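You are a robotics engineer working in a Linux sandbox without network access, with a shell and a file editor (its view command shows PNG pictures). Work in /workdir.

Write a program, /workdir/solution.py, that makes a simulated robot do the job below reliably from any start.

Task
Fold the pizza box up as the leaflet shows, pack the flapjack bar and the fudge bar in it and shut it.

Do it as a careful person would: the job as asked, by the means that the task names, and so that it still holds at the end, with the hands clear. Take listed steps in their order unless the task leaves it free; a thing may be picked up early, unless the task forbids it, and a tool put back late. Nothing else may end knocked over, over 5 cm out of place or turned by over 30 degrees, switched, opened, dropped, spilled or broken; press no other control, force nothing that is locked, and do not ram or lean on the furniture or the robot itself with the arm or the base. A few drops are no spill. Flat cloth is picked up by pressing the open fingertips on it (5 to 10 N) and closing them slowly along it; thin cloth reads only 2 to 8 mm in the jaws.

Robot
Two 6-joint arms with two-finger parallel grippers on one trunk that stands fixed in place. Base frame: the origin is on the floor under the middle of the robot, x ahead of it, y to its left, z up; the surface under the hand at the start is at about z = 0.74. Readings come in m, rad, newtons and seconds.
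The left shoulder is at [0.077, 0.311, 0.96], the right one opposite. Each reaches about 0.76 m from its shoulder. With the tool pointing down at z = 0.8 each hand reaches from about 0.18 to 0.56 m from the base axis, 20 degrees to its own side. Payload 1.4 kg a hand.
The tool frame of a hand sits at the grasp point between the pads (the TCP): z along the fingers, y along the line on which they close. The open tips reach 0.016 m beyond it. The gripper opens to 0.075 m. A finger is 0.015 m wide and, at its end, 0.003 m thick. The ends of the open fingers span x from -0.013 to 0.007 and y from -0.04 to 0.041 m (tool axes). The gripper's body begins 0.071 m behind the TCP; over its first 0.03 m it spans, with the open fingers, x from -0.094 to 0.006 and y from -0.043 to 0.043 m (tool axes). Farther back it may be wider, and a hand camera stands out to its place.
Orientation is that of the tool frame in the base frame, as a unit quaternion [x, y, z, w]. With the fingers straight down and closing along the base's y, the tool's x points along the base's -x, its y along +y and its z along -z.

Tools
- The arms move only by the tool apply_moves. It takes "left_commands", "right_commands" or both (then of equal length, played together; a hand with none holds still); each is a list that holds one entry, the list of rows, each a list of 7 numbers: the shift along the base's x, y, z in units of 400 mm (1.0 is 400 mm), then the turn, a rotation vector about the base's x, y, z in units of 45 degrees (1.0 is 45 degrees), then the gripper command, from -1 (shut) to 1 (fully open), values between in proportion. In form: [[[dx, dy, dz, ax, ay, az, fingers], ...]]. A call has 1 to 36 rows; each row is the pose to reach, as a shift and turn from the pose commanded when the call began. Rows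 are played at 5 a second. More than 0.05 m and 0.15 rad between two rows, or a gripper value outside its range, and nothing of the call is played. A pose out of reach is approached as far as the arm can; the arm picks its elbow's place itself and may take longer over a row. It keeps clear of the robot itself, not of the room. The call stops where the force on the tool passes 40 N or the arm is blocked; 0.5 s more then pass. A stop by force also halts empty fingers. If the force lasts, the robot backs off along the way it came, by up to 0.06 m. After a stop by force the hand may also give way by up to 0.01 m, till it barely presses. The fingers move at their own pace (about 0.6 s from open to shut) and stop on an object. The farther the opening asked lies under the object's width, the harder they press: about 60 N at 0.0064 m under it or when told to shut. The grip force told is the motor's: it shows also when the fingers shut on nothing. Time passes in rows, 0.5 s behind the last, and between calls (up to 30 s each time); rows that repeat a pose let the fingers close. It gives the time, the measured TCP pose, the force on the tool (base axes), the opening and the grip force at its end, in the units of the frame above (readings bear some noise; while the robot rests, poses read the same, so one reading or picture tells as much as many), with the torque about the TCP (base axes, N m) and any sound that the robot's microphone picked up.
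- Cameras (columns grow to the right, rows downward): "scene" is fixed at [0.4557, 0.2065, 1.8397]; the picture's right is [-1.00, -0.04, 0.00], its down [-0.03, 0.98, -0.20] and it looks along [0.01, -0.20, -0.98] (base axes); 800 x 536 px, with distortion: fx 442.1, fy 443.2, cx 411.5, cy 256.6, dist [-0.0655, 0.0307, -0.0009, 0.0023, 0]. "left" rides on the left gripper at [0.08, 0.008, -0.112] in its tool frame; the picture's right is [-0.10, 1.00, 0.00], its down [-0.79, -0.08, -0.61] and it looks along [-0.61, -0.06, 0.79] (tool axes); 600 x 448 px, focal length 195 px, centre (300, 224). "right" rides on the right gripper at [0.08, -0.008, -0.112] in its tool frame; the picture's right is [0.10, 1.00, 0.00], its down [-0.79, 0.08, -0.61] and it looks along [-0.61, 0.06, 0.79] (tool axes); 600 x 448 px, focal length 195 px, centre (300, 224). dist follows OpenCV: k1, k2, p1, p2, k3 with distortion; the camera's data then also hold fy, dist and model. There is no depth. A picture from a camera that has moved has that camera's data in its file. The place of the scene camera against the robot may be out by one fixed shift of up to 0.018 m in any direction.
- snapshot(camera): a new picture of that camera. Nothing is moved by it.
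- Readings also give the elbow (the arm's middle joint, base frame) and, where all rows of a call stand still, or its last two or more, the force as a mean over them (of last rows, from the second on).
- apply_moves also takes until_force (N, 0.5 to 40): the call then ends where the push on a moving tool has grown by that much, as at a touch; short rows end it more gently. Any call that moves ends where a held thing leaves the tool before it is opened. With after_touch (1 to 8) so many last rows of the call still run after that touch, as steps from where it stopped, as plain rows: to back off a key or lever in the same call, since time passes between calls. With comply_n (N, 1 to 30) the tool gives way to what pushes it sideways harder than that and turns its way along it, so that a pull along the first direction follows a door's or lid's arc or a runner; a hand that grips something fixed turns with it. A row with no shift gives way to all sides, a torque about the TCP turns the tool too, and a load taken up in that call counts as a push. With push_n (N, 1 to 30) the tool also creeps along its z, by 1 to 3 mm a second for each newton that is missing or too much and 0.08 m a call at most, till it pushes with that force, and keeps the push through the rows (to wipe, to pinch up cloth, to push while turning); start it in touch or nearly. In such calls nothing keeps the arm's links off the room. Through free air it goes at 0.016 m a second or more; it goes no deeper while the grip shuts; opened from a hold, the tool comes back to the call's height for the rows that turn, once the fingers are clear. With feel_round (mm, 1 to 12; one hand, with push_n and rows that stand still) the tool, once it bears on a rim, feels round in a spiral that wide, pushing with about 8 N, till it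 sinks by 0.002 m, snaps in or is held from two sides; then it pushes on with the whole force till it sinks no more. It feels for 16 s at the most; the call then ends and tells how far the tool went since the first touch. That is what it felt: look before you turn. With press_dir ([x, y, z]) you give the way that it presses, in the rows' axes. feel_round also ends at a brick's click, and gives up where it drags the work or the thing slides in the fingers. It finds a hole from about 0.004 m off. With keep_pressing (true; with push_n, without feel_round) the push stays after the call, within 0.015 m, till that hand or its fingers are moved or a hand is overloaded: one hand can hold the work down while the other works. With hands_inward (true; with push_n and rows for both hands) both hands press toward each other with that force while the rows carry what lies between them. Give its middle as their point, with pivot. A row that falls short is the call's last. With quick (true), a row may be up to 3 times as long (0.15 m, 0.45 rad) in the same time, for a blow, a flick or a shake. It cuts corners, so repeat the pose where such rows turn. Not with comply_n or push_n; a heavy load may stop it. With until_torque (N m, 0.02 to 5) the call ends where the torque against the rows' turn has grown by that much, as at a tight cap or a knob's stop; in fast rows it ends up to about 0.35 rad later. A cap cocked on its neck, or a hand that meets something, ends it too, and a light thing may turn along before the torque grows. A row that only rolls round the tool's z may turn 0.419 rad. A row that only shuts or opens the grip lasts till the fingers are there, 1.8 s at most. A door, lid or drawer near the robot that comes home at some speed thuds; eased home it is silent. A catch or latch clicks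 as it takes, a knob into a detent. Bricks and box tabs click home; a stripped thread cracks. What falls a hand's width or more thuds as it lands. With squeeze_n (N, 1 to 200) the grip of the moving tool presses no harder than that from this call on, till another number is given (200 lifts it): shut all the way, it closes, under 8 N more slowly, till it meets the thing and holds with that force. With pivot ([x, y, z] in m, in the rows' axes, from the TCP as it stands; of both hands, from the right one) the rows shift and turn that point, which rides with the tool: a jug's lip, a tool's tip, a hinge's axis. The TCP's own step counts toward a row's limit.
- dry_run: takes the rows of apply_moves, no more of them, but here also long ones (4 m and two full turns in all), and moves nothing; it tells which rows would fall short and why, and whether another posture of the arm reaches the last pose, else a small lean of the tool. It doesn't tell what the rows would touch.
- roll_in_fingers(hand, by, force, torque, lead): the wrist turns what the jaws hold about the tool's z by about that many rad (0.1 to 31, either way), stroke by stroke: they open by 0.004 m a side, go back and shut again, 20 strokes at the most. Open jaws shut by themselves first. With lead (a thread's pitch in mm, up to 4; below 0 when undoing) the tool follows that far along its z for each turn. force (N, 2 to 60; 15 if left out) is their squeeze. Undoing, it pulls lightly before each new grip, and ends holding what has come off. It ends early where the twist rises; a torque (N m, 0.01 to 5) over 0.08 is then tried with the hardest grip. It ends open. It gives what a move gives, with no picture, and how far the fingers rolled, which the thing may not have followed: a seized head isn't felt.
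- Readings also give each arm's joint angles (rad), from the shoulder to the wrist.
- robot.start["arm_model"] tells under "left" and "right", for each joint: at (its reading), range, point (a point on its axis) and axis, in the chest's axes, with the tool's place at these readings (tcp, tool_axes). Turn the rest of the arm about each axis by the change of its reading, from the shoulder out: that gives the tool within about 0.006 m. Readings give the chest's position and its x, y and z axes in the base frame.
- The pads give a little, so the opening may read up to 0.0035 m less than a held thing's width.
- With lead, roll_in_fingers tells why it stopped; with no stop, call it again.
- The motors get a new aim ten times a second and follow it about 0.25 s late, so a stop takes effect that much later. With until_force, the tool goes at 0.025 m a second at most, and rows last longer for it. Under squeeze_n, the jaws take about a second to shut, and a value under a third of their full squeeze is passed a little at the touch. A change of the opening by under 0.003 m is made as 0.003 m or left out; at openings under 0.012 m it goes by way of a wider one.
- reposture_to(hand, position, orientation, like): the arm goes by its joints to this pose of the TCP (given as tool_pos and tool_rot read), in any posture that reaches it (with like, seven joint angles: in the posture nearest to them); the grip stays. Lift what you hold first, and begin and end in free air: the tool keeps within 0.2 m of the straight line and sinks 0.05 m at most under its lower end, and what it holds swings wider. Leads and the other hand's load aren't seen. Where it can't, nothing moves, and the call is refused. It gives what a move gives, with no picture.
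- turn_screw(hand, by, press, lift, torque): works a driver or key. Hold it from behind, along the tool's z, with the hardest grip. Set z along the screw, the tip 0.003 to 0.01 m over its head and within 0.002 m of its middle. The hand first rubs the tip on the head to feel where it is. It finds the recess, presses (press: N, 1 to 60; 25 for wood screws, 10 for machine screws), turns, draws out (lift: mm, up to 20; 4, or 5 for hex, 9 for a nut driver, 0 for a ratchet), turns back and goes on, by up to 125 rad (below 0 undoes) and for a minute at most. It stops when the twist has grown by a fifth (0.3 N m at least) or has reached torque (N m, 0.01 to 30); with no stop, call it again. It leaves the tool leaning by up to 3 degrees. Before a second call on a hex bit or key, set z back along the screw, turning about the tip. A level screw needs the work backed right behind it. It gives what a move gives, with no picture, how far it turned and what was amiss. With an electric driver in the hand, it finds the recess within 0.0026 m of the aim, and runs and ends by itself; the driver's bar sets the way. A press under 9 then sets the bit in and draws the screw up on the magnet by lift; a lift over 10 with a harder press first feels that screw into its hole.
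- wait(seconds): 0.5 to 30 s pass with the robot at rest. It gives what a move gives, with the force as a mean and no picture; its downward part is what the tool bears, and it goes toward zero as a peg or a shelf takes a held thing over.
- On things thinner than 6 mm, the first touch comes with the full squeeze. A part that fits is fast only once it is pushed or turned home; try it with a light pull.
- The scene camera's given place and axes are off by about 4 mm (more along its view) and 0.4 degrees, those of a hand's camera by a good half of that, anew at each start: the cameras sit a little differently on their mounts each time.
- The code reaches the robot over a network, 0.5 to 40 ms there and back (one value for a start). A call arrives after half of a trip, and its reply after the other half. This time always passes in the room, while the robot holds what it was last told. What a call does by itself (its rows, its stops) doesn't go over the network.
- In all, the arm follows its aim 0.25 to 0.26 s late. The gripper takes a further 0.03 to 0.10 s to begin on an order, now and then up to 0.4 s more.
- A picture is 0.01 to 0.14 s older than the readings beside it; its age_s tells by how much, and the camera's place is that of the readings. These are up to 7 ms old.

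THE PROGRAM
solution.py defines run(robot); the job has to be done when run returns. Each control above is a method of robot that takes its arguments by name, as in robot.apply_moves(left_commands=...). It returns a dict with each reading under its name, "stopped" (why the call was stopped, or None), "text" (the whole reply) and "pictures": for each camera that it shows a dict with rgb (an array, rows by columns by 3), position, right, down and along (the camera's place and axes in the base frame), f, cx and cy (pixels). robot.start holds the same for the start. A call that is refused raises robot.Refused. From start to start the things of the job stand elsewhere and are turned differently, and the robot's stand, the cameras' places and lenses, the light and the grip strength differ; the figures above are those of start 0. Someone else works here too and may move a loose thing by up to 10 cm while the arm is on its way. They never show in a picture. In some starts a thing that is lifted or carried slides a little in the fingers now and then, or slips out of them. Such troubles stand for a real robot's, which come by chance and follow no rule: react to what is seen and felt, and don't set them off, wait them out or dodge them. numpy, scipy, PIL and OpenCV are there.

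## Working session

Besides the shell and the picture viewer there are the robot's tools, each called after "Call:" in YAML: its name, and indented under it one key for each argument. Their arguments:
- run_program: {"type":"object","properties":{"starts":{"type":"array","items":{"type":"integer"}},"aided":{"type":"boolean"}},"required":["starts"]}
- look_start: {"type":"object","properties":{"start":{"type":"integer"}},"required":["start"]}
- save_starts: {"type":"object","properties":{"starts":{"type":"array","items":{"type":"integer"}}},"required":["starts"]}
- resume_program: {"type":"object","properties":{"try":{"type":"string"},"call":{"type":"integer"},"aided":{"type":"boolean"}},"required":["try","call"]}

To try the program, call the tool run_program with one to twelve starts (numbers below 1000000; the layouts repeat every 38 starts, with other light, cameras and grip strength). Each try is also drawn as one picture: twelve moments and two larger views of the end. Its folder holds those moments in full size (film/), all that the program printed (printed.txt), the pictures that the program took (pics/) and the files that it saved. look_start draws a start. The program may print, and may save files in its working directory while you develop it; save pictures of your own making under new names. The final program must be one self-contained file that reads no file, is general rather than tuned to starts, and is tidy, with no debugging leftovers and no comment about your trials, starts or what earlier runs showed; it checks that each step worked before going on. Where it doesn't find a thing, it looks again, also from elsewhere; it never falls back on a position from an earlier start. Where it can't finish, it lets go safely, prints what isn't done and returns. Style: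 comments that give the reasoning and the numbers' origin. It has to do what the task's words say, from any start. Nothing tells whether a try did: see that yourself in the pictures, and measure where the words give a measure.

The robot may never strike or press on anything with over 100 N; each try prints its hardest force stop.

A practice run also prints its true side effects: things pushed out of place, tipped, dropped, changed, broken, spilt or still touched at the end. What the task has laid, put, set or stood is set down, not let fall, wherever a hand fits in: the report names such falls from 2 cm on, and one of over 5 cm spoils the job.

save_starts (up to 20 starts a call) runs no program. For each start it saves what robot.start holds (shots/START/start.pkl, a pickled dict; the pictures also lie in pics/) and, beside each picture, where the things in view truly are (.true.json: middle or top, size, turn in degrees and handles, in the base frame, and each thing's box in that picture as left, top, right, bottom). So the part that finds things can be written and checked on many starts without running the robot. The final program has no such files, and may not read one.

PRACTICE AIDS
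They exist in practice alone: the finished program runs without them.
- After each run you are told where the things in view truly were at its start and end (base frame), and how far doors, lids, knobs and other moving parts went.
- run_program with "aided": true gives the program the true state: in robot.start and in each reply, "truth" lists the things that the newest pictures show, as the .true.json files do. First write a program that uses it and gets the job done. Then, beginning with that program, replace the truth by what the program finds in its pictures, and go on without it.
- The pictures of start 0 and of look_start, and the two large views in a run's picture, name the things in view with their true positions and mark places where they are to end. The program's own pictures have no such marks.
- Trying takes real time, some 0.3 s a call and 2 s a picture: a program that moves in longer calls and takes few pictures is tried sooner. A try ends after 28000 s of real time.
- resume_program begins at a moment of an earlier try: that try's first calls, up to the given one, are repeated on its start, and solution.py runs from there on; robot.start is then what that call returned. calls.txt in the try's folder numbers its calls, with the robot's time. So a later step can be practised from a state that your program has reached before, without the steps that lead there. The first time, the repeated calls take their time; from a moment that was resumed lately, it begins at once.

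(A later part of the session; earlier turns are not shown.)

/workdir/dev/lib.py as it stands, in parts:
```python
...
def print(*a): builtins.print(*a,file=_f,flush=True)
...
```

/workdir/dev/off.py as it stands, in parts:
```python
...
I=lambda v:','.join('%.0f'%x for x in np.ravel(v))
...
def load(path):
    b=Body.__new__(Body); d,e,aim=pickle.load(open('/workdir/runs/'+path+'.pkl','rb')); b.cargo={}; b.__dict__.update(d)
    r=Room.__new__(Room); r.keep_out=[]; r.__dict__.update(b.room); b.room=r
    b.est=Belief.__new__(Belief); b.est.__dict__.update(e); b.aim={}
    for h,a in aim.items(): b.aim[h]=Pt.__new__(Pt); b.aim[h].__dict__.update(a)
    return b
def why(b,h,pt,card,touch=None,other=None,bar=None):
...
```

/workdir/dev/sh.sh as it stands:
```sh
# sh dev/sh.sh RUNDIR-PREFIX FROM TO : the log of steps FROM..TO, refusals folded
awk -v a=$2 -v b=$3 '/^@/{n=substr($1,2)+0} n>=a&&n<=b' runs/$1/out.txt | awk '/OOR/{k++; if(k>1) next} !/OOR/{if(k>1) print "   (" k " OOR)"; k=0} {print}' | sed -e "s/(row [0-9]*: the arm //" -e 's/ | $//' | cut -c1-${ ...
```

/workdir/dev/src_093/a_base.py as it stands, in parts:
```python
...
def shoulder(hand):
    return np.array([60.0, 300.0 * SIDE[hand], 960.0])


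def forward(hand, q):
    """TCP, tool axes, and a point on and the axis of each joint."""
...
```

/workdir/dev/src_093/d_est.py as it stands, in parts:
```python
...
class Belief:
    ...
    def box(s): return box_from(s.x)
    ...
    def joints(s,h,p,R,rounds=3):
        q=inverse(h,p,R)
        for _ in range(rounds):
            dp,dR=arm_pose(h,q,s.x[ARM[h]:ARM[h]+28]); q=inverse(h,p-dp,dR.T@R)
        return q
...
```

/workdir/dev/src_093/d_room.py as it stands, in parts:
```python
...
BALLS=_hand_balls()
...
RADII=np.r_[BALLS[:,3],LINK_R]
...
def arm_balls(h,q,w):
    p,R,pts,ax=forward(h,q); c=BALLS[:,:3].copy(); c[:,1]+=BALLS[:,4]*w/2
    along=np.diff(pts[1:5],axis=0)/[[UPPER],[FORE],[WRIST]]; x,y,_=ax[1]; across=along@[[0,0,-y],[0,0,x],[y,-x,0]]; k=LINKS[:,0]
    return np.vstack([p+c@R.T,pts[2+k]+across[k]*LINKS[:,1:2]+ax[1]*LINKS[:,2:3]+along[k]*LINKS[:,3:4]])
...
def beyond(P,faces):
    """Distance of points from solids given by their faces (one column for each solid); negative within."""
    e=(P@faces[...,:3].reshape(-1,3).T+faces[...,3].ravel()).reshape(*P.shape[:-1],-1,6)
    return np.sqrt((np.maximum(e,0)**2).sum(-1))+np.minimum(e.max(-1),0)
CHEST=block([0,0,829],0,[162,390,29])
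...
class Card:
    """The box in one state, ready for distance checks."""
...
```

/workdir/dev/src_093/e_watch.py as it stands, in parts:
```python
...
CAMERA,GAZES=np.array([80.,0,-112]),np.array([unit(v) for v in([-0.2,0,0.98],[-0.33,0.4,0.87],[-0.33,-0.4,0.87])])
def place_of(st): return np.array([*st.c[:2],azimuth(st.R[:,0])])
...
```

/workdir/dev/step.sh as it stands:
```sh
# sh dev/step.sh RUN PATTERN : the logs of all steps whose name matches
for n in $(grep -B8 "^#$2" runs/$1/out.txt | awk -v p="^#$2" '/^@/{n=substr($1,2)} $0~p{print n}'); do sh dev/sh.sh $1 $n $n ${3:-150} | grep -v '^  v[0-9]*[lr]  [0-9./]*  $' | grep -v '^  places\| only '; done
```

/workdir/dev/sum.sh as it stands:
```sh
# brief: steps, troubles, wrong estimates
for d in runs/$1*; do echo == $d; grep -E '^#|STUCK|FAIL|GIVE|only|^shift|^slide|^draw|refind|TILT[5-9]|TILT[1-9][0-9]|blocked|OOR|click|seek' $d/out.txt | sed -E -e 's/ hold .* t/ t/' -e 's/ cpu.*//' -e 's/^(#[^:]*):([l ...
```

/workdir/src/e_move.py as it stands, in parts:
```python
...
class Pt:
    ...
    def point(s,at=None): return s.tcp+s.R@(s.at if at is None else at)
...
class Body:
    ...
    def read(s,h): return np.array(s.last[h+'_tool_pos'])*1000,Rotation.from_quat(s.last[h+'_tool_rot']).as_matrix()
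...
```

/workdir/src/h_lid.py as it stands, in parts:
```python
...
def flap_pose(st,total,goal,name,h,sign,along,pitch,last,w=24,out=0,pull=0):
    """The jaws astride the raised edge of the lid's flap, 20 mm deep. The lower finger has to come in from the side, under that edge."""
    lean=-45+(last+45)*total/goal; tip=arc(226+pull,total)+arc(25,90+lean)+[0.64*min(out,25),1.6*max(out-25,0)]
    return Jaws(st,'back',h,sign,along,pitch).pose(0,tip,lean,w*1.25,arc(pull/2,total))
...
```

Call:
run_program:
  starts: [47,48,39,51,55,60]
  aided: true

```text
start 47: the program ran to its end; ended at 1406 s after 595 calls; force stops 0; side effects: none; picture: runs/096_start47/film.png
truly, at the start (base frame, m): pizza box middle [0.403, -0.129, 0.741], turned 116.0 degrees; flapjack bar middle [0.57, 0.179, 0.748], turned 94.0 degrees; pizza box inside top [0.401, -0.129, 0.743], turned 116.0 degrees; fudge bar middle [0.67, 0.077, 0.748], turned 99.0 degrees; pizza box back wall middle [0.296, -0.181, 0.741], turned to -0.0 degrees (shut 90.0, open 0.0); pizza box left back ear middle [0.347, -0.282, 0.741], turned to 0.0 degrees (shut 90.0, open 0.0); pizza box left side middle [0.453, -0.23, 0.741], turned to 0.0 degrees (shut 90.0, open 0.0); pizza box right back ear middle [0.247, -0.079, 0.741], turned to 0.0 degrees (shut 90.0, open 0.0); pizza box lid middle [0.195, -0.231, 0.741], turned to 0.0 degrees (shut 90.0, open 0.0); pizza box right side middle [0.352, -0.027, 0.741], turned to 0.0 degrees (shut 90.0, open 0.0); pizza box left lid wing middle [0.238, -0.325, 0.741], turned to 0.0 degrees (shut 90.0, open 0.0); pizza box right lid wing middle [0.147, -0.14, 0.741], turned to 0.0 degrees (shut 90.0, open 0.0); pizza box front wall middle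 [0.509, -0.076, 0.741], turned to -0.0 degrees (shut 90.0, open 0.0); pizza box left front ear middle [0.558, -0.178, 0.741], turned to -0.0 degrees (shut 90.0, open 0.0); pizza box wall top middle [0.535, -0.063, 0.741], turned to -0.0 degrees (shut 90.0, open 0.0); pizza box right front ear middle [0.458, 0.025, 0.741], turned to -0.0 degrees (shut 90.0, open 0.0)
truly, at the end (base frame, m): pizza box middle [0.442, 0.007, 0.741], turned 179.0 degrees; flapjack bar middle [0.442, -0.03, 0.751], turned 179.0 degrees; pizza box inside top [0.442, 0.006, 0.743], turned 179.0 degrees; fudge bar middle [0.448, 0.037, 0.751], turned 179.0 degrees; pizza box wall top middle [0.443, 0.096, 0.795], turned to 87.7 degrees (shut 90.0, open 0.0); pizza box right back ear middle [0.383, -0.08, 0.768], turned to 89.5 degrees (shut 90.0, open 0.0); pizza box front wall middle [0.443, 0.099, 0.768], turned to 89.5 degrees (shut 90.0, open 0.0); pizza box inner wall middle [0.443, 0.092, 0.769], turned to 91.5 degrees (shut 90.0, open 0.0); pizza box back wall middle [0.441, -0.085, 0.768], turned to 87.8 degrees (shut 90.0, open 0.0); pizza box lid flap middle [0.443, 0.087, 0.766], turned to 85.4 degrees (shut 90.0, open 0.0); pizza box right side middle [0.355, 0.008, 0.768], turned to 89.6 degrees (shut 90.0, open 0.0); pizza box right lid wing middle [0.359, 0.004, 0.77], turned to 89.0 degrees (shut 90.0, open 0.0)
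truly, parts that move: pizza box back wall turns from 90 (shut) to 0 (open) degrees: -0 at the start, -0.6 to 90.5 on the way, 87.8 at the end; pizza box left back ear turns from 90 (shut) to 0 (open) degrees: 0 at the start, -16 to 168.3 on the way, 89.5 at the end; pizza box left side turns from 90 (shut) to 0 (open) degrees: 0 at the start, 0 to 142 on the way, 89.6 at the end; pizza box right back ear turns from 90 (shut) to 0 (open) degrees: 0 at the start, -14.2 to 158.6 on the way, 89.5 at the end; pizza box lid turns from 90 (shut) to 0 (open) degrees: 0 at the start, -3.9 to 94.4 on the way, 94.4 at the end; pizza box right side turns from 90 (shut) to 0 (open) degrees: 0 at the start, 0 to 141.5 on the way, 89.6 at the end; pizza box left lid wing turns from 90 (shut) to 0 (open) degrees: 0 at the start, 0 to 155.7 on the way, 88.1 at the end; pizza box right lid wing turns from 90 (shut) to 0 (open) degrees: 0 at the start, 0 to 156.6 on the way, 89 at the end
The box is folded, packed and shut.

start 48: the program ran to its end; ended at 1470 s after 656 calls; force stops 1, the hardest at 40 N; side effects: none; picture: runs/096_start48/film.png
truly, at the start (base frame, m): pizza box middle [0.351, -0.053, 0.741], turned 160.0 degrees; flapjack bar middle [0.584, 0.187, 0.748], turned -2.0 degrees; pizza box inside top [0.35, -0.054, 0.743], turned 160.0 degrees; fudge bar middle [0.717, 0.048, 0.748], turned -7.0 degrees; pizza box right back ear middle [0.205, -0.126, 0.741], turned to 0.0 degrees (shut 90.0, open 0.0); pizza box right side middle [0.244, -0.015, 0.741], turned to 0.0 degrees (shut 90.0, open 0.0); pizza box back wall middle [0.311, -0.164, 0.741], turned to -0.0 degrees (shut 90.0, open 0.0); pizza box right lid wing middle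 [0.175, -0.24, 0.741], turned to 0.0 degrees (shut 90.0, open 0.0); pizza box lid middle [0.273, -0.271, 0.741], turned to 0.0 degrees (shut 90.0, open 0.0); pizza box right front ear middle [0.283, 0.096, 0.741], turned to -0.0 degrees (shut 90.0, open 0.0); pizza box left back ear middle [0.418, -0.201, 0.741], turned to 0.0 degrees (shut 90.0, open 0.0); pizza box front wall middle [0.39, 0.059, 0.741], turned to -0.0 degrees (shut 90.0, open 0.0); pizza box left side middle [0.457, -0.091, 0.741], turned to 0.0 degrees (shut 90.0, open 0.0); pizza box wall top middle [0.4, 0.087, 0.741], turned to -0.0 degrees (shut 90.0, open 0.0); pizza box left lid wing middle [0.369, -0.308, 0.741], turned to 0.0 degrees (shut 90.0, open 0.0); pizza box inner wall middle [0.41, 0.115, 0.741], turned to -0.0 degrees (shut 90.0, open 0.0)
truly, at the end (base frame, m): pizza box middle [0.425, -0.001, 0.741], turned 180.0 degrees; flapjack bar middle [0.428, -0.038, 0.751], turned 0.0 degrees; pizza box inside top [0.425, -0.003, 0.743], turned 180.0 degrees; fudge bar middle [0.426, 0.032, 0.751], turned 0.0 degrees; pizza box right back ear middle [0.367, -0.088, 0.768], turned to 92.0 degrees (shut 90.0, open 0.0); leaflet middle [0.614, -0.371, 0.873], turned -121.0 degrees; pizza box wall top middle [0.425, 0.088, 0.795], turned to 80.0 degrees (shut 90.0, open 0.0); pizza box back wall middle [0.424, -0.093, 0.768], turned to 88.9 degrees (shut 90.0, open 0.0); pizza box front wall middle [0.425, 0.091, 0.768], turned to 89.6 degrees (shut 90.0, open 0.0); pizza box inner wall middle [0.425, 0.084, 0.77], turned to 99.1 degrees (shut 90.0, open 0.0); pizza box lid flap middle [0.425, 0.08, 0.766], turned to 86.8 degrees (shut 90.0, open 0.0); pizza box right lid wing middle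 [0.342, -0.004, 0.77], turned to 88.5 degrees (shut 90.0, open 0.0); pizza box right side middle [0.338, -0.001, 0.768], turned to 89.6 degrees (shut 90.0, open 0.0); pizza box lid middle [0.425, -0.007, 0.791], turned to 93.3 degrees (shut 90.0, open 0.0)
truly, parts that move: pizza box right back ear turns from 90 (shut) to 0 (open) degrees: 0 at the start, -9.5 to 167.9 on the way, 92 at the end; pizza box right side turns from 90 (shut) to 0 (open) degrees: 0 at the start, 0 to 139.3 on the way, 89.6 at the end; pizza box back wall turns from 90 (shut) to 0 (open) degrees: -0 at the start, -1.5 to 90.6 on the way, 88.9 at the end; pizza box right lid wing turns from 90 (shut) to 0 (open) degrees: 0 at the start, 0 to 153.5 on the way, 88.5 at the end; pizza box lid turns from 90 (shut) to 0 (open) degrees: 0 at the start, -5.5 to 93.3 on the way, 93.3 at the end; pizza box right front ear turns from 90 (shut) to 0 (open) degrees: -0 at the start, -9.6 to 149 on the way, 89.6 at the end; pizza box left back ear turns from 90 (shut) to 0 (open) degrees: 0 at the start, -10.6 to 172 on the way, 92.9 at the end; pizza box front wall turns from 90 (shut) to 0 (open) degrees: -0 at the start, -0 to 92.8 on the way, 89.6 at the end
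The box is folded, packed and shut.

start 39: the program ran to its end; ended at 1240 s after 550 calls; force stops 1, the hardest at 42 N; side effects: none; picture: runs/096_start39/film.png
truly, at the start (base frame, m): pizza box middle [0.388, -0.151, 0.741], turned 156.0 degrees; flapjack bar middle [0.337, 0.07, 0.748], turned -144.0 degrees; pizza box inside top [0.388, -0.152, 0.743], turned 156.0 degrees; fudge bar middle [0.563, 0.134, 0.748], turned 123.0 degrees; pizza box back wall middle [0.34, -0.259, 0.741], turned to -0.0 degrees (shut 90.0, open 0.0); pizza box right side middle [0.285, -0.104, 0.741], turned to 0.0 degrees (shut 90.0, open 0.0); pizza box right back ear middle [0.237, -0.212, 0.741], turned to 0.0 degrees (shut 90.0, open 0.0); pizza box left side middle [0.492, -0.197, 0.741], turned to -0.0 degrees (shut 90.0, open 0.0); pizza box front wall middle [0.437, -0.043, 0.741], turned to -0.0 degrees (shut 90.0, open 0.0); pizza box left back ear middle [0.443, -0.304, 0.741], turned to 0.0 degrees (shut 90.0, open 0.0); pizza box right front ear middle [0.333, 0.003, 0.741], turned to -0.0 degrees (shut 90.0, open 0.0); pizza box wall top middle [0.449, -0.015, 0.741], turned to -0.0 degrees (shut 90.0, open 0.0); pizza box lid middle [0.294, -0.362, 0.741], turned to 0.0 degrees (shut 90.0, open 0.0); pizza box left front ear middle [0.54, -0.09, 0.741], turned to -0.0 degrees (shut 90.0, open 0.0); pizza box inner wall middle [0.461, 0.012, 0.741], turned to -0.0 degrees (shut 90.0, open 0.0); pizza box right lid wing middle [0.199, -0.323, 0.741], turned to 0.0 degrees (shut 90.0, open 0.0)
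truly, at the end (base frame, m): pizza box middle [0.441, -0.002, 0.741], turned 180.0 degrees; flapjack bar middle [0.442, -0.042, 0.751], turned 0.0 degrees; pizza box inside top [0.441, -0.004, 0.743], turned 180.0 degrees; fudge bar middle [0.441, 0.028, 0.751], turned -179.0 degrees; pizza box right back ear middle [0.383, -0.09, 0.768], turned to 89.9 degrees (shut 90.0, open 0.0); pizza box wall top middle [0.441, 0.087, 0.795], turned to 80.3 degrees (shut 90.0, open 0.0); pizza box back wall middle [0.44, -0.094, 0.768], turned to 88.3 degrees (shut 90.0, open 0.0); pizza box front wall middle [0.441, 0.09, 0.768], turned to 89.6 degrees (shut 90.0, open 0.0); pizza box inner wall middle [0.441, 0.083, 0.77], turned to 98.8 degrees (shut 90.0, open 0.0); pizza box lid flap middle [0.441, 0.079, 0.766], turned to 86.1 degrees (shut 90.0, open 0.0); pizza box right lid wing middle [0.359, -0.005, 0.77], turned to 90.0 degrees (shut 90.0, open 0.0); pizza box right side middle [0.354, -0.001, 0.768], turned to 89.6 degrees (shut 90.0, open 0.0)
truly, parts that move: pizza box back wall turns from 90 (shut) to 0 (open) degrees: -0 at the start, -1 to 90.5 on the way, 88.3 at the end; pizza box right side turns from 90 (shut) to 0 (open) degrees: 0 at the start, 0 to 141.6 on the way, 89.6 at the end; pizza box right back ear turns from 90 (shut) to 0 (open) degrees: 0 at the start, -14.4 to 170.6 on the way, 89.9 at the end; pizza box left side turns from 90 (shut) to 0 (open) degrees: -0 at the start, -0 to 140.1 on the way, 89.7 at the end; pizza box front wall turns from 90 (shut) to 0 (open) degrees: -0 at the start, -0.1 to 93.3 on the way, 89.6 at the end; pizza box left back ear turns from 90 (shut) to 0 (open) degrees: 0 at the start, -8.3 to 162.6 on the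 way, 92.2 at the end; pizza box right front ear turns from 90 (shut) to 0 (open) degrees: -0 at the start, -14.4 to 149.2 on the way, 89.6 at the end; pizza box wall top turns from 90 (shut) to 0 (open) degrees: -0 at the start, -0 to 82 on the way, 80.3 at the end
The box is folded, packed and shut.

start 51: the program ran to its end; ended at 1563 s after 765 calls; force stops 0; side effects: none; picture: runs/096_start51/film.png
truly, at the start (base frame, m): pizza box middle [0.351, -0.205, 0.741], turned 141.0 degrees; flapjack bar middle [0.459, 0.143, 0.748], turned -34.0 degrees; pizza box inside top [0.35, -0.207, 0.743], turned 141.0 degrees; fudge bar middle [0.693, 0.01, 0.748], turned -80.0 degrees; pizza box right side middle [0.263, -0.135, 0.741], turned to 0.0 degrees (shut 90.0, open 0.0); pizza box right back ear middle [0.19, -0.226, 0.741], turned to 0.0 degrees (shut 90.0, open 0.0); pizza box right front ear middle [0.337, -0.043, 0.741], turned to -0.0 degrees (shut 90.0, open 0.0); pizza box back wall middle [0.277, -0.298, 0.741], turned to -0.0 degrees (shut 90.0, open 0.0); pizza box front wall middle [0.425, -0.113, 0.741], turned to -0.0 degrees (shut 90.0, open 0.0); pizza box wall top middle [0.444, -0.09, 0.741], turned to -0.0 degrees (shut 90.0, open 0.0); pizza box left side middle [0.44, -0.276, 0.741], turned to 0.0 degrees (shut 90.0, open 0.0); pizza box inner wall middle [0.462, -0.067, 0.741], turned to -0.0 degrees (shut 90.0, open 0.0); pizza box left back ear middle [0.366, -0.368, 0.741], turned to 0.0 degrees (shut 90.0, open 0.0); pizza box left front ear middle [0.513, -0.184, 0.741], turned to -0.0 degrees (shut 90.0, open 0.0); pizza box right lid wing middle [0.124, -0.324, 0.741], turned to 0.0 degrees (shut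 90.0, open 0.0); pizza box lid middle [0.207, -0.386, 0.741], turned to 0.0 degrees (shut 90.0, open 0.0)
truly, at the end (base frame, m): pizza box middle [0.419, 0.028, 0.741], turned 172.0 degrees; flapjack bar middle [0.412, -0.008, 0.751], turned -7.0 degrees; pizza box inside top [0.418, 0.027, 0.743], turned 172.0 degrees; fudge bar middle [0.428, 0.06, 0.751], turned -8.0 degrees; leaflet middle [0.517, -0.389, 0.873], turned -132.0 degrees; pizza box wall top middle [0.43, 0.116, 0.795], turned to 78.7 degrees (shut 90.0, open 0.0); pizza box front wall middle [0.431, 0.119, 0.768], turned to 89.6 degrees (shut 90.0, open 0.0); pizza box inner wall middle [0.43, 0.112, 0.77], turned to 100.4 degrees (shut 90.0, open 0.0); pizza box lid flap middle [0.429, 0.108, 0.766], turned to 85.9 degrees (shut 90.0, open 0.0); pizza box right back ear middle [0.35, -0.051, 0.768], turned to 90.5 degrees (shut 90.0, open 0.0); pizza box back wall middle [0.406, -0.063, 0.768], turned to 88.2 degrees (shut 90.0, open 0.0); pizza box right side middle [0.333, 0.04, 0.768], turned to 89.6 degrees (shut 90.0, open 0.0); pizza box right lid wing middle [0.337, 0.035, 0.77], turned to 89.8 degrees (shut 90.0, open 0.0); pizza box lid middle [0.418, 0.022, 0.791], turned to 94.0 degrees (shut 90.0, open 0.0)
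truly, parts that move: pizza box right side turns from 90 (shut) to 0 (open) degrees: 0 at the start, 0 to 141.4 on the way, 89.6 at the end; pizza box right back ear turns from 90 (shut) to 0 (open) degrees: 0 at the start, -13.9 to 165 on the way, 90.5 at the end; pizza box right front ear turns from 90 (shut) to 0 (open) degrees: -0 at the start, -14 to 146.3 on the way, 89.6 at the end; pizza box back wall turns from 90 (shut) to 0 (open) degrees: -0 at the start, -1 to 90.5 on the way, 88.2 at the end; pizza box front wall turns from 90 (shut) to 0 (open) degrees: -0 at the start, -0.3 to 92.5 on the way, 89.6 at the end; pizza box wall top turns from 90 (shut) to 0 (open) degrees: -0 at the start, -0 to 80.4 on the way, 78.7 at the end; pizza box left side turns from 90 (shut) to 0 (open) degrees: 0 at the start, 0 to 140.5 on the way, 89.6 at the end; pizza box inner wall turns from 90 (shut) to 0 (open) degrees: -0 at the start, -0.1 to 123.6 on the way, 100.4 at the end
The box is folded, packed and shut.

start 55: the program ran to its end; ended at 1336 s after 603 calls; force stops 1, the hardest at 40 N; side effects: none; picture: runs/096_start55/film.png
truly, at the start (base frame, m): pizza box middle [0.506, -0.183, 0.741], turned 166.0 degrees; flapjack bar middle [0.348, 0.101, 0.748], turned -95.0 degrees; pizza box inside top [0.505, -0.185, 0.743], turned 166.0 degrees; fudge bar middle [0.582, 0.195, 0.748], turned 95.0 degrees; pizza box right side middle [0.396, -0.157, 0.741], turned to 0.0 degrees (shut 90.0, open 0.0); pizza box right back ear middle [0.368, -0.271, 0.741], turned to 0.0 degrees (shut 90.0, open 0.0); pizza box back wall middle [0.478, -0.298, 0.741], turned to -0.0 degrees (shut 90.0, open 0.0); pizza box right front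 ear middle [0.423, -0.042, 0.741], turned to -0.0 degrees (shut 90.0, open 0.0); pizza box right lid wing middle [0.35, -0.387, 0.741], turned to 0.0 degrees (shut 90.0, open 0.0); pizza box front wall middle [0.533, -0.068, 0.741], turned to -0.0 degrees (shut 90.0, open 0.0); pizza box lid middle [0.451, -0.408, 0.741], turned to 0.0 degrees (shut 90.0, open 0.0); pizza box wall top middle [0.541, -0.039, 0.741], turned to -0.0 degrees (shut 90.0, open 0.0); pizza box left side middle [0.616, -0.21, 0.741], turned to 0.0 degrees (shut 90.0, open 0.0); pizza box inner wall middle [0.547, -0.011, 0.741], turned to -0.0 degrees (shut 90.0, open 0.0); pizza box left back ear middle [0.588, -0.324, 0.741], turned to 0.0 degrees (shut 90.0, open 0.0); pizza box left front ear middle [0.643, -0.096, 0.741], turned to -0.0 degrees (shut 90.0, open 0.0)
truly, at the end (base frame, m): pizza box middle [0.453, -0.011, 0.741], turned 178.0 degrees; flapjack bar middle [0.453, -0.047, 0.751], turned 178.0 degrees; pizza box inside top [0.453, -0.013, 0.743], turned 178.0 degrees; fudge bar middle [0.454, 0.021, 0.751], turned 177.0 degrees; pizza box right back ear middle [0.393, -0.096, 0.768], turned to 93.1 degrees (shut 90.0, open 0.0); pizza box back wall middle [0.45, -0.104, 0.768], turned to 88.3 degrees (shut 90.0, open 0.0); pizza box wall top middle [0.456, 0.077, 0.795], turned to 82.4 degrees (shut 90.0, open 0.0); pizza box front wall middle [0.456, 0.08, 0.768], turned to 89.5 degrees (shut 90.0, open 0.0); pizza box inner wall middle [0.456, 0.073, 0.769], turned to 96.8 degrees (shut 90.0, open 0.0); pizza box lid flap middle [0.456, 0.069, 0.766], turned to 86.0 degrees (shut 90.0, open 0.0); pizza box right lid wing middle [0.371, -0.013, 0.77], turned to 90.0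 degrees (shut 90.0, open 0.0); pizza box right side middle [0.367, -0.009, 0.768], turned to 89.7 degrees (shut 90.0, open 0.0)
truly, parts that move: pizza box right side turns from 90 (shut) to 0 (open) degrees: 0 at the start, 0 to 140.8 on the way, 89.7 at the end; pizza box right back ear turns from 90 (shut) to 0 (open) degrees: 0 at the start, -12.8 to 170.9 on the way, 93.1 at the end; pizza box back wall turns from 90 (shut) to 0 (open) degrees: -0 at the start, -0.9 to 90.6 on the way, 88.3 at the end; pizza box right front ear turns from 90 (shut) to 0 (open) degrees: -0 at the start, -12.9 to 146.9 on the way, 89.6 at the end; pizza box right lid wing turns from 90 (shut) to 0 (open) degrees: 0 at the start, 0 to 157.7 on the way, 90 at the end; pizza box front wall turns from 90 (shut) to 0 (open) degrees: -0 at the start, -0.1 to 92.1 on the way, 89.5 at the end; pizza box lid turns from 90 (shut) to 0 (open) degrees: 0 at the start, -6 to 94.1 on the way, 93.9 at the end; pizza box wall top turns from 90 (shut) to 0 (open) degrees: -0 at the start, -0 to 83.7 on the way, 82.4 at the end
The box is folded, packed and shut.

start 60: the program ran to its end; ended at 1538 s after 686 calls; force stops 2, the hardest at 40 N; side effects: none; picture: runs/096_start60/film.png
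truly, at the start (base frame, m): pizza box middle [0.326, -0.121, 0.741], turned 136.0 degrees; flapjack bar middle [0.581, -0.079, 0.748], turned 174.0 degrees; pizza box inside top [0.325, -0.122, 0.743], turned 136.0 degrees; fudge bar middle [0.506, 0.096, 0.748], turned -142.0 degrees; pizza box back wall middle [0.244, -0.206, 0.741], turned to -0.0 degrees (shut 90.0, open 0.0); pizza box left side middle [0.408, -0.2, 0.741], turned to 0.0 degrees (shut 90.0, open 0.0); pizza box left back ear middle [0.326, -0.284, 0.741], turned to 0.0 degrees (shut 90.0, open 0.0); pizza box right side middle [0.245, -0.042, 0.741], turned to 0.0 degrees (shut 90.0, open 0.0); pizza box right back ear middle [0.163, -0.127, 0.741], turned to 0.0 degrees (shut 90.0, open 0.0); pizza box lid middle [0.166, -0.287, 0.741], turned to 0.0 degrees (shut 90.0, open 0.0); pizza box front wall middle [0.408, -0.036, 0.741], turned to -0.0 degrees (shut 90.0, open 0.0); pizza box left lid wing middle [0.237, -0.361, 0.741], turned to 0.0 degrees (shut 90.0, open 0.0); pizza box left front ear middle [0.489, -0.115, 0.741], turned to -0.0 degrees (shut 90.0, open 0.0); pizza box wall top middle [0.429, -0.015, 0.741], turned to -0.0 degrees (shut 90.0, open 0.0); pizza box right front ear middle [0.327, 0.042, 0.741], turned to -0.0 degrees (shut 90.0, open 0.0); pizza box inner wall middle [0.45, 0.007, 0.741], turned to -0.0 degrees (shut 90.0, open 0.0)
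truly, at the end (base frame, m): pizza box middle [0.427, 0.068, 0.741], turned 171.0 degrees; flapjack bar middle [0.425, 0.03, 0.751], turned 171.0 degrees; pizza box inside top [0.427, 0.066, 0.743], turned 171.0 degrees; fudge bar middle [0.428, 0.1, 0.751], turned 171.0 degrees; leaflet middle [0.5, -0.443, 0.873], turned -140.0 degrees; pizza box wall top middle [0.441, 0.155, 0.795], turned to 79.0 degrees (shut 90.0, open 0.0); pizza box front wall middle [0.442, 0.158, 0.768], turned to 89.6 degrees (shut 90.0, open 0.0); pizza box inner wall middle [0.441, 0.151, 0.77], turned to 100.1 degrees (shut 90.0, open 0.0); pizza box lid flap middle [0.44, 0.147, 0.766], turned to 85.4 degrees (shut 90.0, open 0.0); pizza box right side middle [0.342, 0.081, 0.768], turned to 89.6 degrees (shut 90.0, open 0.0); pizza box right lid wing middle [0.346, 0.076, 0.77], turned to 90.4 degrees (shut 90.0, open 0.0); pizza box lid middle [0.426, 0.061, 0.791], turned to 94.4 degrees (shut 90.0, open 0.0); pizza box right back ear middle [0.357, -0.01, 0.768], turned to 89.7 degrees (shut 90.0, open 0.0); pizza box back wall middle [0.413, -0.024, 0.768], turned to 87.7 degrees (shut 90.0, open 0.0)
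truly, parts that move: pizza box back wall turns from 90 (shut) to 0 (open) degrees: -0 at the start, -0.9 to 90.5 on the way, 87.7 at the end; pizza box left side turns from 90 (shut) to 0 (open) degrees: 0 at the start, 0 to 139.7 on the way, 89.6 at the end; pizza box left back ear turns from 90 (shut) to 0 (open) degrees: 0 at the start, -10.4 to 168.9 on the way, 89.7 at the end; pizza box right side turns from 90 (shut) to 0 (open) degrees: 0 at the start, 0 to 140.7 on the way, 89.6 at the end; pizza box right back ear turns from 90 (shut) to 0 (open) degrees: 0 at the start, -12.5 to 162.5 on the way, 89.7 at the end; pizza box lid turns from 90 (shut) to 0 (open) degrees: 0 at the start, -4.2 to 94.4 on the way, 94.4 at the end; pizza box front wall turns from 90 (shut) to 0 (open) degrees: -0 at the start, -0 to 92.3 on the way, 89.6 at the end; pizza box left lid wing turns from 90 (shut) to 0 (open) degrees: 0 at the start, 0 to 152.1 on the way, 89.1 at the end
The box is folded, packed and shut.
```

```bash
cd /workdir; cp -r src dev/src_096; for d in runs/096_*; do echo == $d; sh dev/sum.sh $(basename $d) 60 | sed -n 2p | sed -E 's/.*#roll the front/#roll/' ; done
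```

```text
== runs/096_start39
#roll 7l t620;click, click;#lift flap 13r t712;#fold the back 13r t732;pinch wing+ only -19;shift 417,-112,69 -> 485,55,60;#lay the lid back 14r t793;#pinch wing+ 10r t813;#pinch wing- 13r t872;#crease wing+ 12l t912;#crease wing- 12r t941;pinch flap only -7;shift 477,39,59 -> 440,-5,90;#crease wing- 13r t988;#crease wing- 12r t1015;#pinch flap 12r t1032;#raise the lid 7r t1054;#pack the flapjack 0 t1092;#pack the fudge 0 t1124;#shut the lid 13r t1145;#check the lid 0 t1202;
== runs/096_start47
#roll 13l t773;OOR left posture;click, click;#lift flap 6r t857;fold the back only -15;shift 397,-123,52 -> 410,-65,82;#fold the back 12r t905;pinch wing+ only -15;shift 405,-66,83 -> 485,40,60;#lay the lid back 14r t962;#pinch wing+ 12r t983;#pinch wing- 13r t1035;#crease wing+ 15l t1078;2x OOR left body;#crease wing- 12r t1109;pinch flap only 6;shift 485,38,66 -> 440,-5,90;#pinch flap 11r t1156;#crease wing- 13r t1174;#raise the lid 8r t1208;#pack the flapjack 0 t1255;#pack the fudge 0 t1288;#shut the lid 12r t1311;#check the lid 0 t1367;
== runs/096_start48
#roll 12l t809;click, click;#lift flap 13r t887;#fold the back 12r t907;pinch wing+ only -16;shift 396,-107,74 -> 485,40,60;#pinch wing+ 13r t971; catch r -232,103,0 e -2,1,2 F 1,2,26 w48/11 | TILT5; d4 50,45,47 r -232,78,0 e -2,-1,4 F 3,2,18 w40/13 | wing; d26 145,46,18 r -239,67,0 e -8,11,4 F 6,1,11 w14/0 | win;#lay the lid back 14r t1015;#pinch wing- 13r t1043;#crease wing+ 10l t1089;#crease wing- 15r t1116;#crease wing- 14r t1153;pinch flap only -9;shift 481,48,58 -> 425,-5,90;#pinch flap 12r t1200;#true bear- 9r t1219;#raise the lid 6r t1256;#pack the flapjack 0 t1306;#pack the fudge 0 t1339;#pack the fudge 0 t1354;#shut the lid 13r t1373;#check the lid 0 t1428;
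== runs/096_start51
#roll 9l t706;click, click;lift flap only 2;shift 400,-85,61 -> 380,10,82;#lift flap 8r t804;fold the back only -1;shift 377,4,81 -> 320,-50,82;#fold the back 11r t858;22x OOR right body;STUCK an arm cannot follow its way;10x OOR right body;#fold the back 11r t915;18x OOR right body;
== runs/096_start55
#roll 7l t777;click, click;#lift flap 13r t867;#fold the back 12r t886;#lay the lid back 14r t926;pinch wing+ only -29;shift 412,-126,75 -> 515,25,52;#pinch wing+ 12r t958;#pinch wing- 13r t1001;#crease wing+ 15l t1041;#crease wing- 14r t1069;pinch flap only -11;shift 511,29,50 -> 455,-20,90;#pinch flap 12r t1120;#raise the lid 7r t1139;#pack the flapjack 0 t1179;#pack the fudge 0 t1211;#shut the lid 13r t1234;#check the lid 0 t1290;
== runs/096_start60
#roll 7l t650;click, click;lift flap only -4;shift 412,-89,54 -> 410,55,82;#lift flap 11r t742;fold the back only -3;shift 409,53,82 -> 320,-50,75;#fold the back 4r t798;18x OOR right body;STUCK an arm cannot follow its way;#fold the back 5r t858;17x OOR right body;STUCK an arm cannot follow its way;fold the back only 5;#fold the back 5r t927;17x OOR right body;
```

```bash
cd /workdir && sh dev/step.sh 096_start51 'fold the back' | head -50; sh dev/step.sh 096_start51 'lay' | head -30;  sh dev/step.sh 096_start51 'raise' | head -30
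```

```text
@28 857.6
#fold the back 11:r,f,-1,18,-16,5 hold 30,0,0,8,-5,-11 t858 cpu201
    hold l 35,3,1 e 4,5,-2 F 1,2,19 w0/39
    down r -352,22,19 e -1,4,0 F 2,-1,2 w44/0
   !!  ["right OOR: row 1 would meet the robot's body; short by 0.004 m and 0.0 rad)"]
   (2 OOR)
    in r -347,22,17 e -12,4,-2 F -2,-1,-1 w38/0
   !!  ["right OOR: row 1 would meet the robot's body; short by 0.015 m and 0.0 rad)"]
   (10 OOR)
    grasp r -342,21,23 e -13,6,3 F -2,0,0 w2/12 | flap=41
   !!  ["right OOR: row 1 would meet the robot's body; short by 0.02 m and 0.035 rad)"]
   (10 OOR)
STUCK an arm cannot follow its way
   !!  ["right OOR: row 1 would meet the robot's body; short by 0.008 m and 0.035 rad)"]
   (10 OOR)
@29 914.8
#fold the back 11:r,f,-1,14,-15,5 hold 35,1,0,10,1,-3 t915 cpu206
  v78l  0.90/166 flap=24 
    hold l 38,4,1 e 0,3,-1 F -2,0,20 w0/41
    down r -351,17,19 e 1,3,0 F 0,0,2 w45/0
   !!  ["right OOR: row 1 would meet the robot's body; short by 0.008 m and 0.017 rad)"]
   (2 OOR)
    in r -349,17,17 e -14,3,-2 F 0,0,0 w37/0
   !!  ["right OOR: row 1 would meet the robot's body; short by 0.018 m and 0.017 rad)"]
   (10 OOR)
    grasp r -345,17,23 e -15,6,3 F -2,1,1 w3/12 | flap=39
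   !!  ["right OOR: row 1 would meet the robot's body; short by 0.026 m and 0.052 rad)"]
   (10 OOR)
STUCK an arm cannot follow its way
   !!  ["right OOR: row 1 would meet the robot's body; short by 0.006 m and 0.017 rad)"]
   (20 OOR)
STUCK an arm cannot follow its way
   !!  ["right OOR: row 1 would meet the robot's body; short by 0.008 m and 0.07 rad)"]
   (16 OOR)
STUCK an arm cannot follow its way
   !!  ["right OOR: row 1 would meet the robot's body; short by 0.009 m and 0.087 rad)"]
   (8 OOR)
  v81r  0.94/70 flap=24 ERR flap:30~3
@31 1041.2
#fold the back 12:r,f,-1,0,-18,6 hold 37,5,0,8,1,-7 t1041 cpu224
    hold l 39,9,1 e 1,5,-2 F 1,1,18 w0/38
    down r -350,4,19 e 2,4,0 F 0,1,3 w45/0
   !!  ["right OOR: row 1 would meet the robot's body; short by 0.006 m and 0.0 rad)"]
   (2 OOR)
    in r -346,4,17 e -11,4,-2 F -2,-1,0 w38/0
   !!  ["right OOR: row 1 would meet the robot's body; short by 0.012 m and 0.0 rad)"]
   (10 OOR)
    grasp r -341,3,22 e -10,5,3 F -2,0,-1 w2/12 | flap=40
   !!  ["right OOR: row 1 would meet the robot's body; short by 0.017 m and 0.035 rad)"]
   (10 OOR)
@40 1370.0
#raise the lid 5:r,w,1,138,-11,-15 hold 39,4,0,8,1,-3 t1370 cpu261
    hold l 42,10,1 e 1,6,-1 F 0,3,20 w0/41
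    down r -286,82,52 e 1,0,0 F -1,-1,2 w36/0
    in r -283,82,25 e 0,0,-2 F 0,-2,2 w30/0
    grasp r -283,83,25 e 0,1,-3 F 0,3,0 w2/11
    20 r -264,83,90 e 2,1,-2 F 1,0,-5 w3/10 | lid=5
    40 r -223,81,147 e 1,-1,0 F -2,3,-5 w3/10
    60 r -180,82,177 e -13,0,-6 F -4,2,-7 w3/10 | lid=0 flap=56
    80 r -116,83,199 e -16,1,1 F -6,1,-2 w3/10 | back=76 lid=-2 flap=33
    back r -213,82,158 e -1,0,4 F 2,-3,3 w3/10 | lid=9 flap=50
  v118r  0.45/65 back=27 ERR B3,-10,0 flap:63~1
```

```bash
cd /workdir && cat dev/off.py; cat dev/dry.py | head -40; grep -n "fold the back" -A14 runs/096_start60/out.txt | grep -v '^[0-9]*-  v' | cut -c1-150 | head -60
```

```text
import pickle,glob,json,sys,time
exec(''.join(open(f).read() for f in sorted(glob.glob('/workdir/src/[a-y]_*.py'))))
np.set_printoptions(suppress=True,linewidth=200,precision=1)
I=lambda v:','.join('%.0f'%x for x in np.ravel(v))
log=lambda *a:None
LAY=pickle.load(open('/workdir/dev/layouts.pkl','rb')); LAY[14]['edge']=(0,175); LAY[29]['edge']=(-45,172); LAY[34]['edge']=(-45,122); LAY[27]['edge']=(-45,125)
class R0: pass
def body(k):
    r=R0(); r.start=pickle.load(open(f'/workdir/shots/{k}/start.pkl','rb')); b=Body(r); L=LAY[k]; b.room=Room(L['edge'],L['leaf'],dict(L['bars']))
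    b.est.x[:2]=L['box'][:2]; b.est.x[5]=np.radians(L['box'][2]); b.aim={h:rest_pose(h) for h in HANDS}; return b
def fmt(r): return '%.0f:'%r[0]+','.join(x[0] if isinstance(x,str) else I(x) for x in r[1])
def at(place,ang={}): return State([*place[:2],TABLE],rot(Z,place[2]),ang)
def load(path):
    b=Body.__new__(Body); d,e,aim=pickle.load(open('/workdir/runs/'+path+'.pkl','rb')); b.cargo={}; b.__dict__.update(d)
    r=Room.__new__(Room); r.keep_out=[]; r.__dict__.update(b.room); b.room=r
    b.est=Belief.__new__(Belief); b.est.__dict__.update(e); b.aim={}
    for h,a in aim.items(): b.aim[h]=Pt.__new__(Pt); b.aim[h].__dict__.update(a)
    return b
def why(b,h,pt,card,touch=None,other=None,bar=None):
    "what limits a pose"
    q=inverse(h,pt.tcp,pt.R); P=arm_balls(h,q,pt.w); q=b.est.joints(h,pt.tcp,pt.R); m=150*(np.minimum(q-Q_LOW,Q_HIGH-q)-[0.05,0.05,0,0.1,0.15,0.1])
    out={'j%d'%(m.argmin()+1):m.min(),'elbow':150*(2.45-q[2]),'reach':2*(502-span(q))}
    gaps=card.gaps(P)-CARD_MARGIN; table=P[:,2]-TABLE-RADII-10*~SOFT
    if touch is not None:
        for n in touch: gaps[NAMES.index(n),SOFT]=np.inf
        table[DEPTH<25]=np.inf
    i,j=np.unravel_index(gaps.argmin(),gaps.shape); out['%s@%d'%(NAMES[i],DEPTH[j])]=gaps.min(); out['table@%d'%DEPTH[table.argmin()]]=table.min()
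    solid=(beyond(P,b.room.solids(bar))-RADII[:,None]).min(0)-[14,20,6,6][:len(b.room.solids(bar))]; out[['chest','leaf','bar','bar'][solid.argmin()]]=solid.min()
    if other is not None: out['other']=min(apart(P,other)-6,apart(arm_balls(h,q+pressing(h,q,pt),pt.w),other)-10)
    if np.linalg.norm(pt.f)>5: out['lag']=500*(MOST_LAG-abs(pressing(h,q,pt)[1]))
    return ' '.join('%s:%.0f'%(k,v) for k,v in sorted(out.items(),key=lambda f:f[1])[:2])
exec(open('/workdir/dev/off.py').read())
# the whole job by the planners alone
out=[]
def setb(b,ang):
    for n,a in ang.items(): b.est.expect(n,a,0.1)
def shift_box(b,goal):
    st=b.est.box(); out.append('SHIFT%s[%.0f]'%(I(goal),(plan_shift if handles(st) else plan_slide)(b,st,goal)[0])); b.est.locate(goal,1); b.holding={}
def fold_flap(b,name,how,least,most): setb(b,{'top':5,'inner':20} if name=='inner' else {name:least+8}); b.holding={}
def check_lid(b): b.checked=True
def hold(b,plan): b.holding={OTHER[plan[1][0]]:plan[2]}
def scoop(b,name,plan,*a): setb(b,{name:87 if name[0]=='s' else 90}); hold(b,plan); name[0]=='s' and setb(b,{'fear'+name[-1]:-10,'bear'+name[-1]:-10})
def fold_ear(b,name,plan,*a): setb(b,{name:90 if name[0]=='b' else 82}); hold(b,plan)
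def roll_over(b,plan): setb(b,ROLLED); b.locked=True; b.holding={}
def raise_lid(b,plan,goal): setb(b,{'back':22}); b.holding={}
def pack_bar(b,n):
    r=plan_bar(b,b.est.box(),n); out.append('%.0f'%r[0]+('/draw%.0f'%plan_draw(b,b.est.box(),n)[0] if r[0]<0.5 else '')); b.packed[n]=np.array(r[1][1]); del b.room.bars[n]
def shut_lid(b,plan): setb(b,{'back':90,'lid':90,'flap':90})
def told(b,step,plan):
    w=step.name.split(); out.append(w[0][:2]+w[-1][0]+w[-1][-1]+('%.0f'%plan[0] if plan[0]>=step.good else '(%.0f!)'%plan[0]))
for k in map(int,sys.argv[1:]):
    b=body(k); out.clear(); t=time.process_time()
    try:
        while (s:=next_step(b)): take_step(b,s)
    except Stuck as e: out.append('STUCK')
    print(k,*out,'%.0fs'%(time.process_time()-t),flush=True)
219:fold the back only -3
220-  places 13 best 5
221-shift 409,53,82 -> 320,-50,75 4:s,r,1,4,0,0 side+ 1
223-    grasp r 4,88,34 e 0,1,-3 F -2,1,1 w2/20 | 
224-    there r -98,157,35 e 2,-1,-2 F -1,-1,3 w2/20 | B321,-48,75
226-@25 797.5
227:#fold the back 4:r,f,-1,7,-8,5 hold 34,1,0,11,2,1 t798 cpu202
229-    hold l 38,5,3 e 4,6,0 F 3,4,21 w0/40 | 
231-    down r -352,9,17 e 0,2,-2 F 0,0,1 w45/0 | 
232-   !!  ["right OOR: row 1 (row 1: the arm would meet the robot's body; short by 0.006 m and 0.017 rad)"]
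233-   !!  ["right OOR: row 1 (row 1: the arm would meet the robot's body; short by 0.013 m and 0.017 rad)"]
234-    in r -348,9,17 e -12,2,-2 F -3,-1,-1 w37/0 | 
235-   !!  ["right OOR: row 1 (row 1: the arm would meet the robot's body; short by 0.013 m and 0.017 rad)"]
236-   !!  ["right OOR: row 1 (row 1: the arm would meet the robot's body; short by 0.014 m and 0.017 rad)"]
237-   !!  ["right OOR: row 1 (row 1: the arm would meet the robot's body; short by 0.015 m and 0.017 rad)"]
238-   !!  ["right OOR: row 1 (row 1: the arm would meet the robot's body; short by 0.016 m and 0.017 rad)"]
239-   !!  ["right OOR: row 1 (row 1: the arm would meet the robot's body; short by 0.017 m and 0.017 rad)"]
240-   !! row 2 (right hand): the held thing left the tool|os ["right OOR: row 1 (row 1: the arm would meet the robot's body; short by 0.018 m and 0.0
241-    grasp r -358,7,30 e 0,0,0 F -1,0,0 w5/1 | flap=31
--
257:#fold the back 5:r,f,-1,10,-8,5 hold 10,-2,0,13,-6,-6 t858 cpu208
259-    hold l 11,4,2 e -4,9,-1 F 0,2,20 w0/44 | 
261-    down r -351,12,19 e 0,3,0 F -1,0,2 w45/0 | 
262-   !!  ["right OOR: row 2 (row 2: the arm would meet the robot's body; short by 0.009 m and 0.0 rad)"]
263-    in r -344,13,17 e -9,3,-2 F -3,0,-2 w37/0 | 
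264-   !!  ["right OOR: row 1 (row 1: the arm would meet the robot's body; short by 0.01 m and 0.0 rad)"]
265-   !!  ["right OOR: row 1 (row 1: the arm would meet the robot's body; short by 0.011 m and 0.0 rad)"]
266-   !!  ["right OOR: row 1 (row 1: the arm would meet the robot's body; short by 0.012 m and 0.0 rad)"]
267-   !!  ["right OOR: row 1 (row 1: the arm would meet the robot's body; short by 0.013 m and 0.0 rad)"]
268-   !!  ["right OOR: row 1 (row 1: the arm would meet the robot's body; short by 0.013 m and 0.0 rad)"]
269-   !! row 2 (right hand): the held thing left the tool|os ["right OOR: row 1 (row 1: the arm would meet the robot's body; short by 0.014 m and 0.0
270-    grasp r -355,10,31 e 0,0,0 F -1,0,0 w5/2 | flap=34
271-   !! row 2 (right hand): the held thing left the tool|os ["right OOR: row 1 (row 1: the arm would meet the robot's body; short by 0.01 m and 0.03
--
286:fold the back only 5
287-  places 16 best 1
288:#fold the back 5:r,f,-1,10,-9,5 hold 26,3,0,7,-6,-15 t927 cpu234
290-   !! row 2 (left hand):  limit at 40 N (the readings are 
291-    hold l 27,9,2 e -1,7,0 F 0,2,20 w0/0 | 
293-    down r -351,11,17 e 0,1,-2 F -2,0,6 w45/0 | 
294-   !!  ["right OOR: row 2 (row 2: the arm would meet the robot's body; short by 0.01 m and 0.0 rad)"]
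295-    in r -345,11,15 e -10,1,-4 F -2,-1,1 w38/0 | 
296-   !!  ["right OOR: row 1 (row 1: the arm would meet the robot's body; short by 0.01 m and 0.0 rad)"]
297-   !!  ["right OOR: row 1 (row 1: the arm would meet the robot's body; short by 0.011 m and 0.0 rad)"]
298-   !!  ["right OOR: row 1 (row 1: the arm would meet the robot's body; short by 0.012 m and 0.0 rad)"]
299-   !!  ["right OOR: row 1 (row 1: the arm would meet the robot's body; short by 0.012 m and 0.0 rad)"]
300-   !!  ["right OOR: row 1 (row 1: the arm would meet the robot's body; short by 0.012 m and 0.0 rad)"]
301-   !!  ["right OOR: row 1 (row 1: the arm would meet the robot's body; short by 0.013 m and 0.0 rad)"]
302-   !!  ["right OOR: row 1 (row 1: the arm would meet the robot's body; short by 0.014 m and 0.0 rad)"]
--
321:#fold the back 3:r,f,-1,12,-8,5 hold 35,0,0,7,-2,-15 t1003 cpu246
323-    hold l 37,5,2 e 1,6,0 F -2,-1,21 w0/45 | 
325-    down r -351,14,20 e 0,2,1 F 1,1,2 w45/0 | 
326-   !!  ["right OOR: row 1 (row 1: the arm would meet the robot's body; short by 0.004 m and 0.0 rad)"]
327-   !!  ["right OOR: row 1 (row 1: the arm would meet the robot's body; short by 0.012 m and 0.0 rad)"]
328-    in r -347,14,18 e -11,2,-1 F -2,-2,-1 w38/0 | 
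329-   !!  ["right OOR: row 1 (row 1: the arm would meet the robot's body; short by 0.013 m and 0.0 rad)"]
330-   !!  ["right OOR: row 1 (row 1: the arm would meet the robot's body; short by 0.014 m and 0.0 rad)"]
331-   !!  ["right OOR: row 1 (row 1: the arm would meet the robot's body; short by 0.014 m and 0.0 rad)"]
332-   !!  ["right OOR: row 1 (row 1: the arm would meet the robot's body; short by 0.016 m and 0.0 rad)"]
```

```bash
cd /workdir && cat > dev/t55.py <<'EOF'
exec(open('/workdir/dev/off.py').read())
for path,how in(('096_start51/ck_28',('right',-1,18,-16,5)),('096_start60/ck_25',('right',-1,7,-8,5))):
    b=load(path); st=b.est.box(); print(path,I(place_of(st)))
    for out in(50,25,12,0):
        pt=flap_pose(st,0,88,'flap',*how,w=30,out=out); q=b.est.joints('right',pt.tcp,pt.R); P=arm_balls('right',q,pt.w)
        d=beyond(P,CHEST[None])[:,0]-RADII; i=d.argmin()
        print(out,I(pt.tcp),np.round(q,2).tolist(),why(b,'right',pt,Card(st),('flap',)),'chest %.0f ball %d'%(d[i],i),I(P[i]))
        sh=shoulder('right'); e=np.hypot(*(P[:,:2]-sh[:2]).T)-RADII; e[P[:,2]>1000]=999; e[len(BALLS):len(BALLS)+8]=999; j=e.argmin(); print('   axis',I(e[j]),j,I(P[j]),RADII[j],'camera',I(pt.point(CAMERA)),'wrist',I(forward('right',q)[2][3:5]))
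EOF
python3 dev/t55.py; ls dev/t4*.py dev/t5*.py; grep -l dry_run dev/*.py
```

```text
096_start51/ck_28 322,-49,82
50 254,-406,811 [-0.92, 0.5, 2.15, 0.9, 0.81, -0.79] leaf:17 elbow:44 chest 44 ball 85 130,-450,884
   axis 145 85 130,-450,884 21.0 camera 139,-451,871 wrist 251,-550,1002,233,-526,935
25 254,-406,771 [-0.92, 0.63, 2.17, 0.76, 0.81, -0.79] leaf:-1 table@26:16 chest 39 ball 85 129,-450,844
   axis 144 85 129,-450,844 21.0 camera 139,-451,831 wrist 251,-550,962,232,-526,895
12 255,-398,771 [-0.9, 0.62, 2.2, 0.73, 0.81, -0.77] leaf:3 table@26:16 chest 31 ball 85 130,-442,844
   axis 137 85 130,-442,844 21.0 camera 140,-443,831 wrist 252,-540,962,234,-518,894
0 256,-391,771 [-0.88, 0.6, 2.23, 0.69, 0.8, -0.74] leaf:7 table@26:16 chest 23 ball 85 131,-434,844
   axis 131 85 131,-434,844 21.0 camera 141,-436,831 wrist 252,-531,963,235,-510,894
096_start60/ck_25 322,-47,76
50 226,-397,811 [-0.99, 0.47, 2.22, 0.91, 0.93, -0.83] leaf:7 elbow:35 chest 47 ball 64 209,-414,876
   axis 136 85 100,-451,889 21.0 camera 116,-442,881 wrist 225,-553,1001,207,-525,934
25 226,-397,771 [-1.0, 0.61, 2.23, 0.76, 0.93, -0.83] leaf:-11 table@26:16 chest 41 ball 85 99,-452,849
   axis 136 85 99,-452,849 21.0 camera 116,-442,841 wrist 224,-553,960,206,-526,894
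12 228,-389,771 [-0.97, 0.6, 2.26, 0.73, 0.92, -0.8] leaf:-7 table@26:16 chest 33 ball 85 101,-444,849
   axis 128 85 101,-444,849 21.0 camera 118,-434,841 wrist 226,-544,961,208,-517,894
0 230,-382,771 [-0.95, 0.58, 2.29, 0.7, 0.91, -0.78] leaf:-3 table@26:16 chest 25 ball 85 103,-436,849
   axis 122 85 103,-436,849 21.0 camera 120,-426,841 wrist 228,-535,961,210,-510,894
dev/t4.py
dev/t40.py
dev/t41.py
dev/t42.py
dev/t43.py
dev/t44.py
dev/t45.py
dev/t46.py
dev/t47.py
dev/t48.py
dev/t5.py
dev/t50.py
dev/t51.py
dev/t52.py
dev/t53.py
dev/t54.py
dev/t55.py
```

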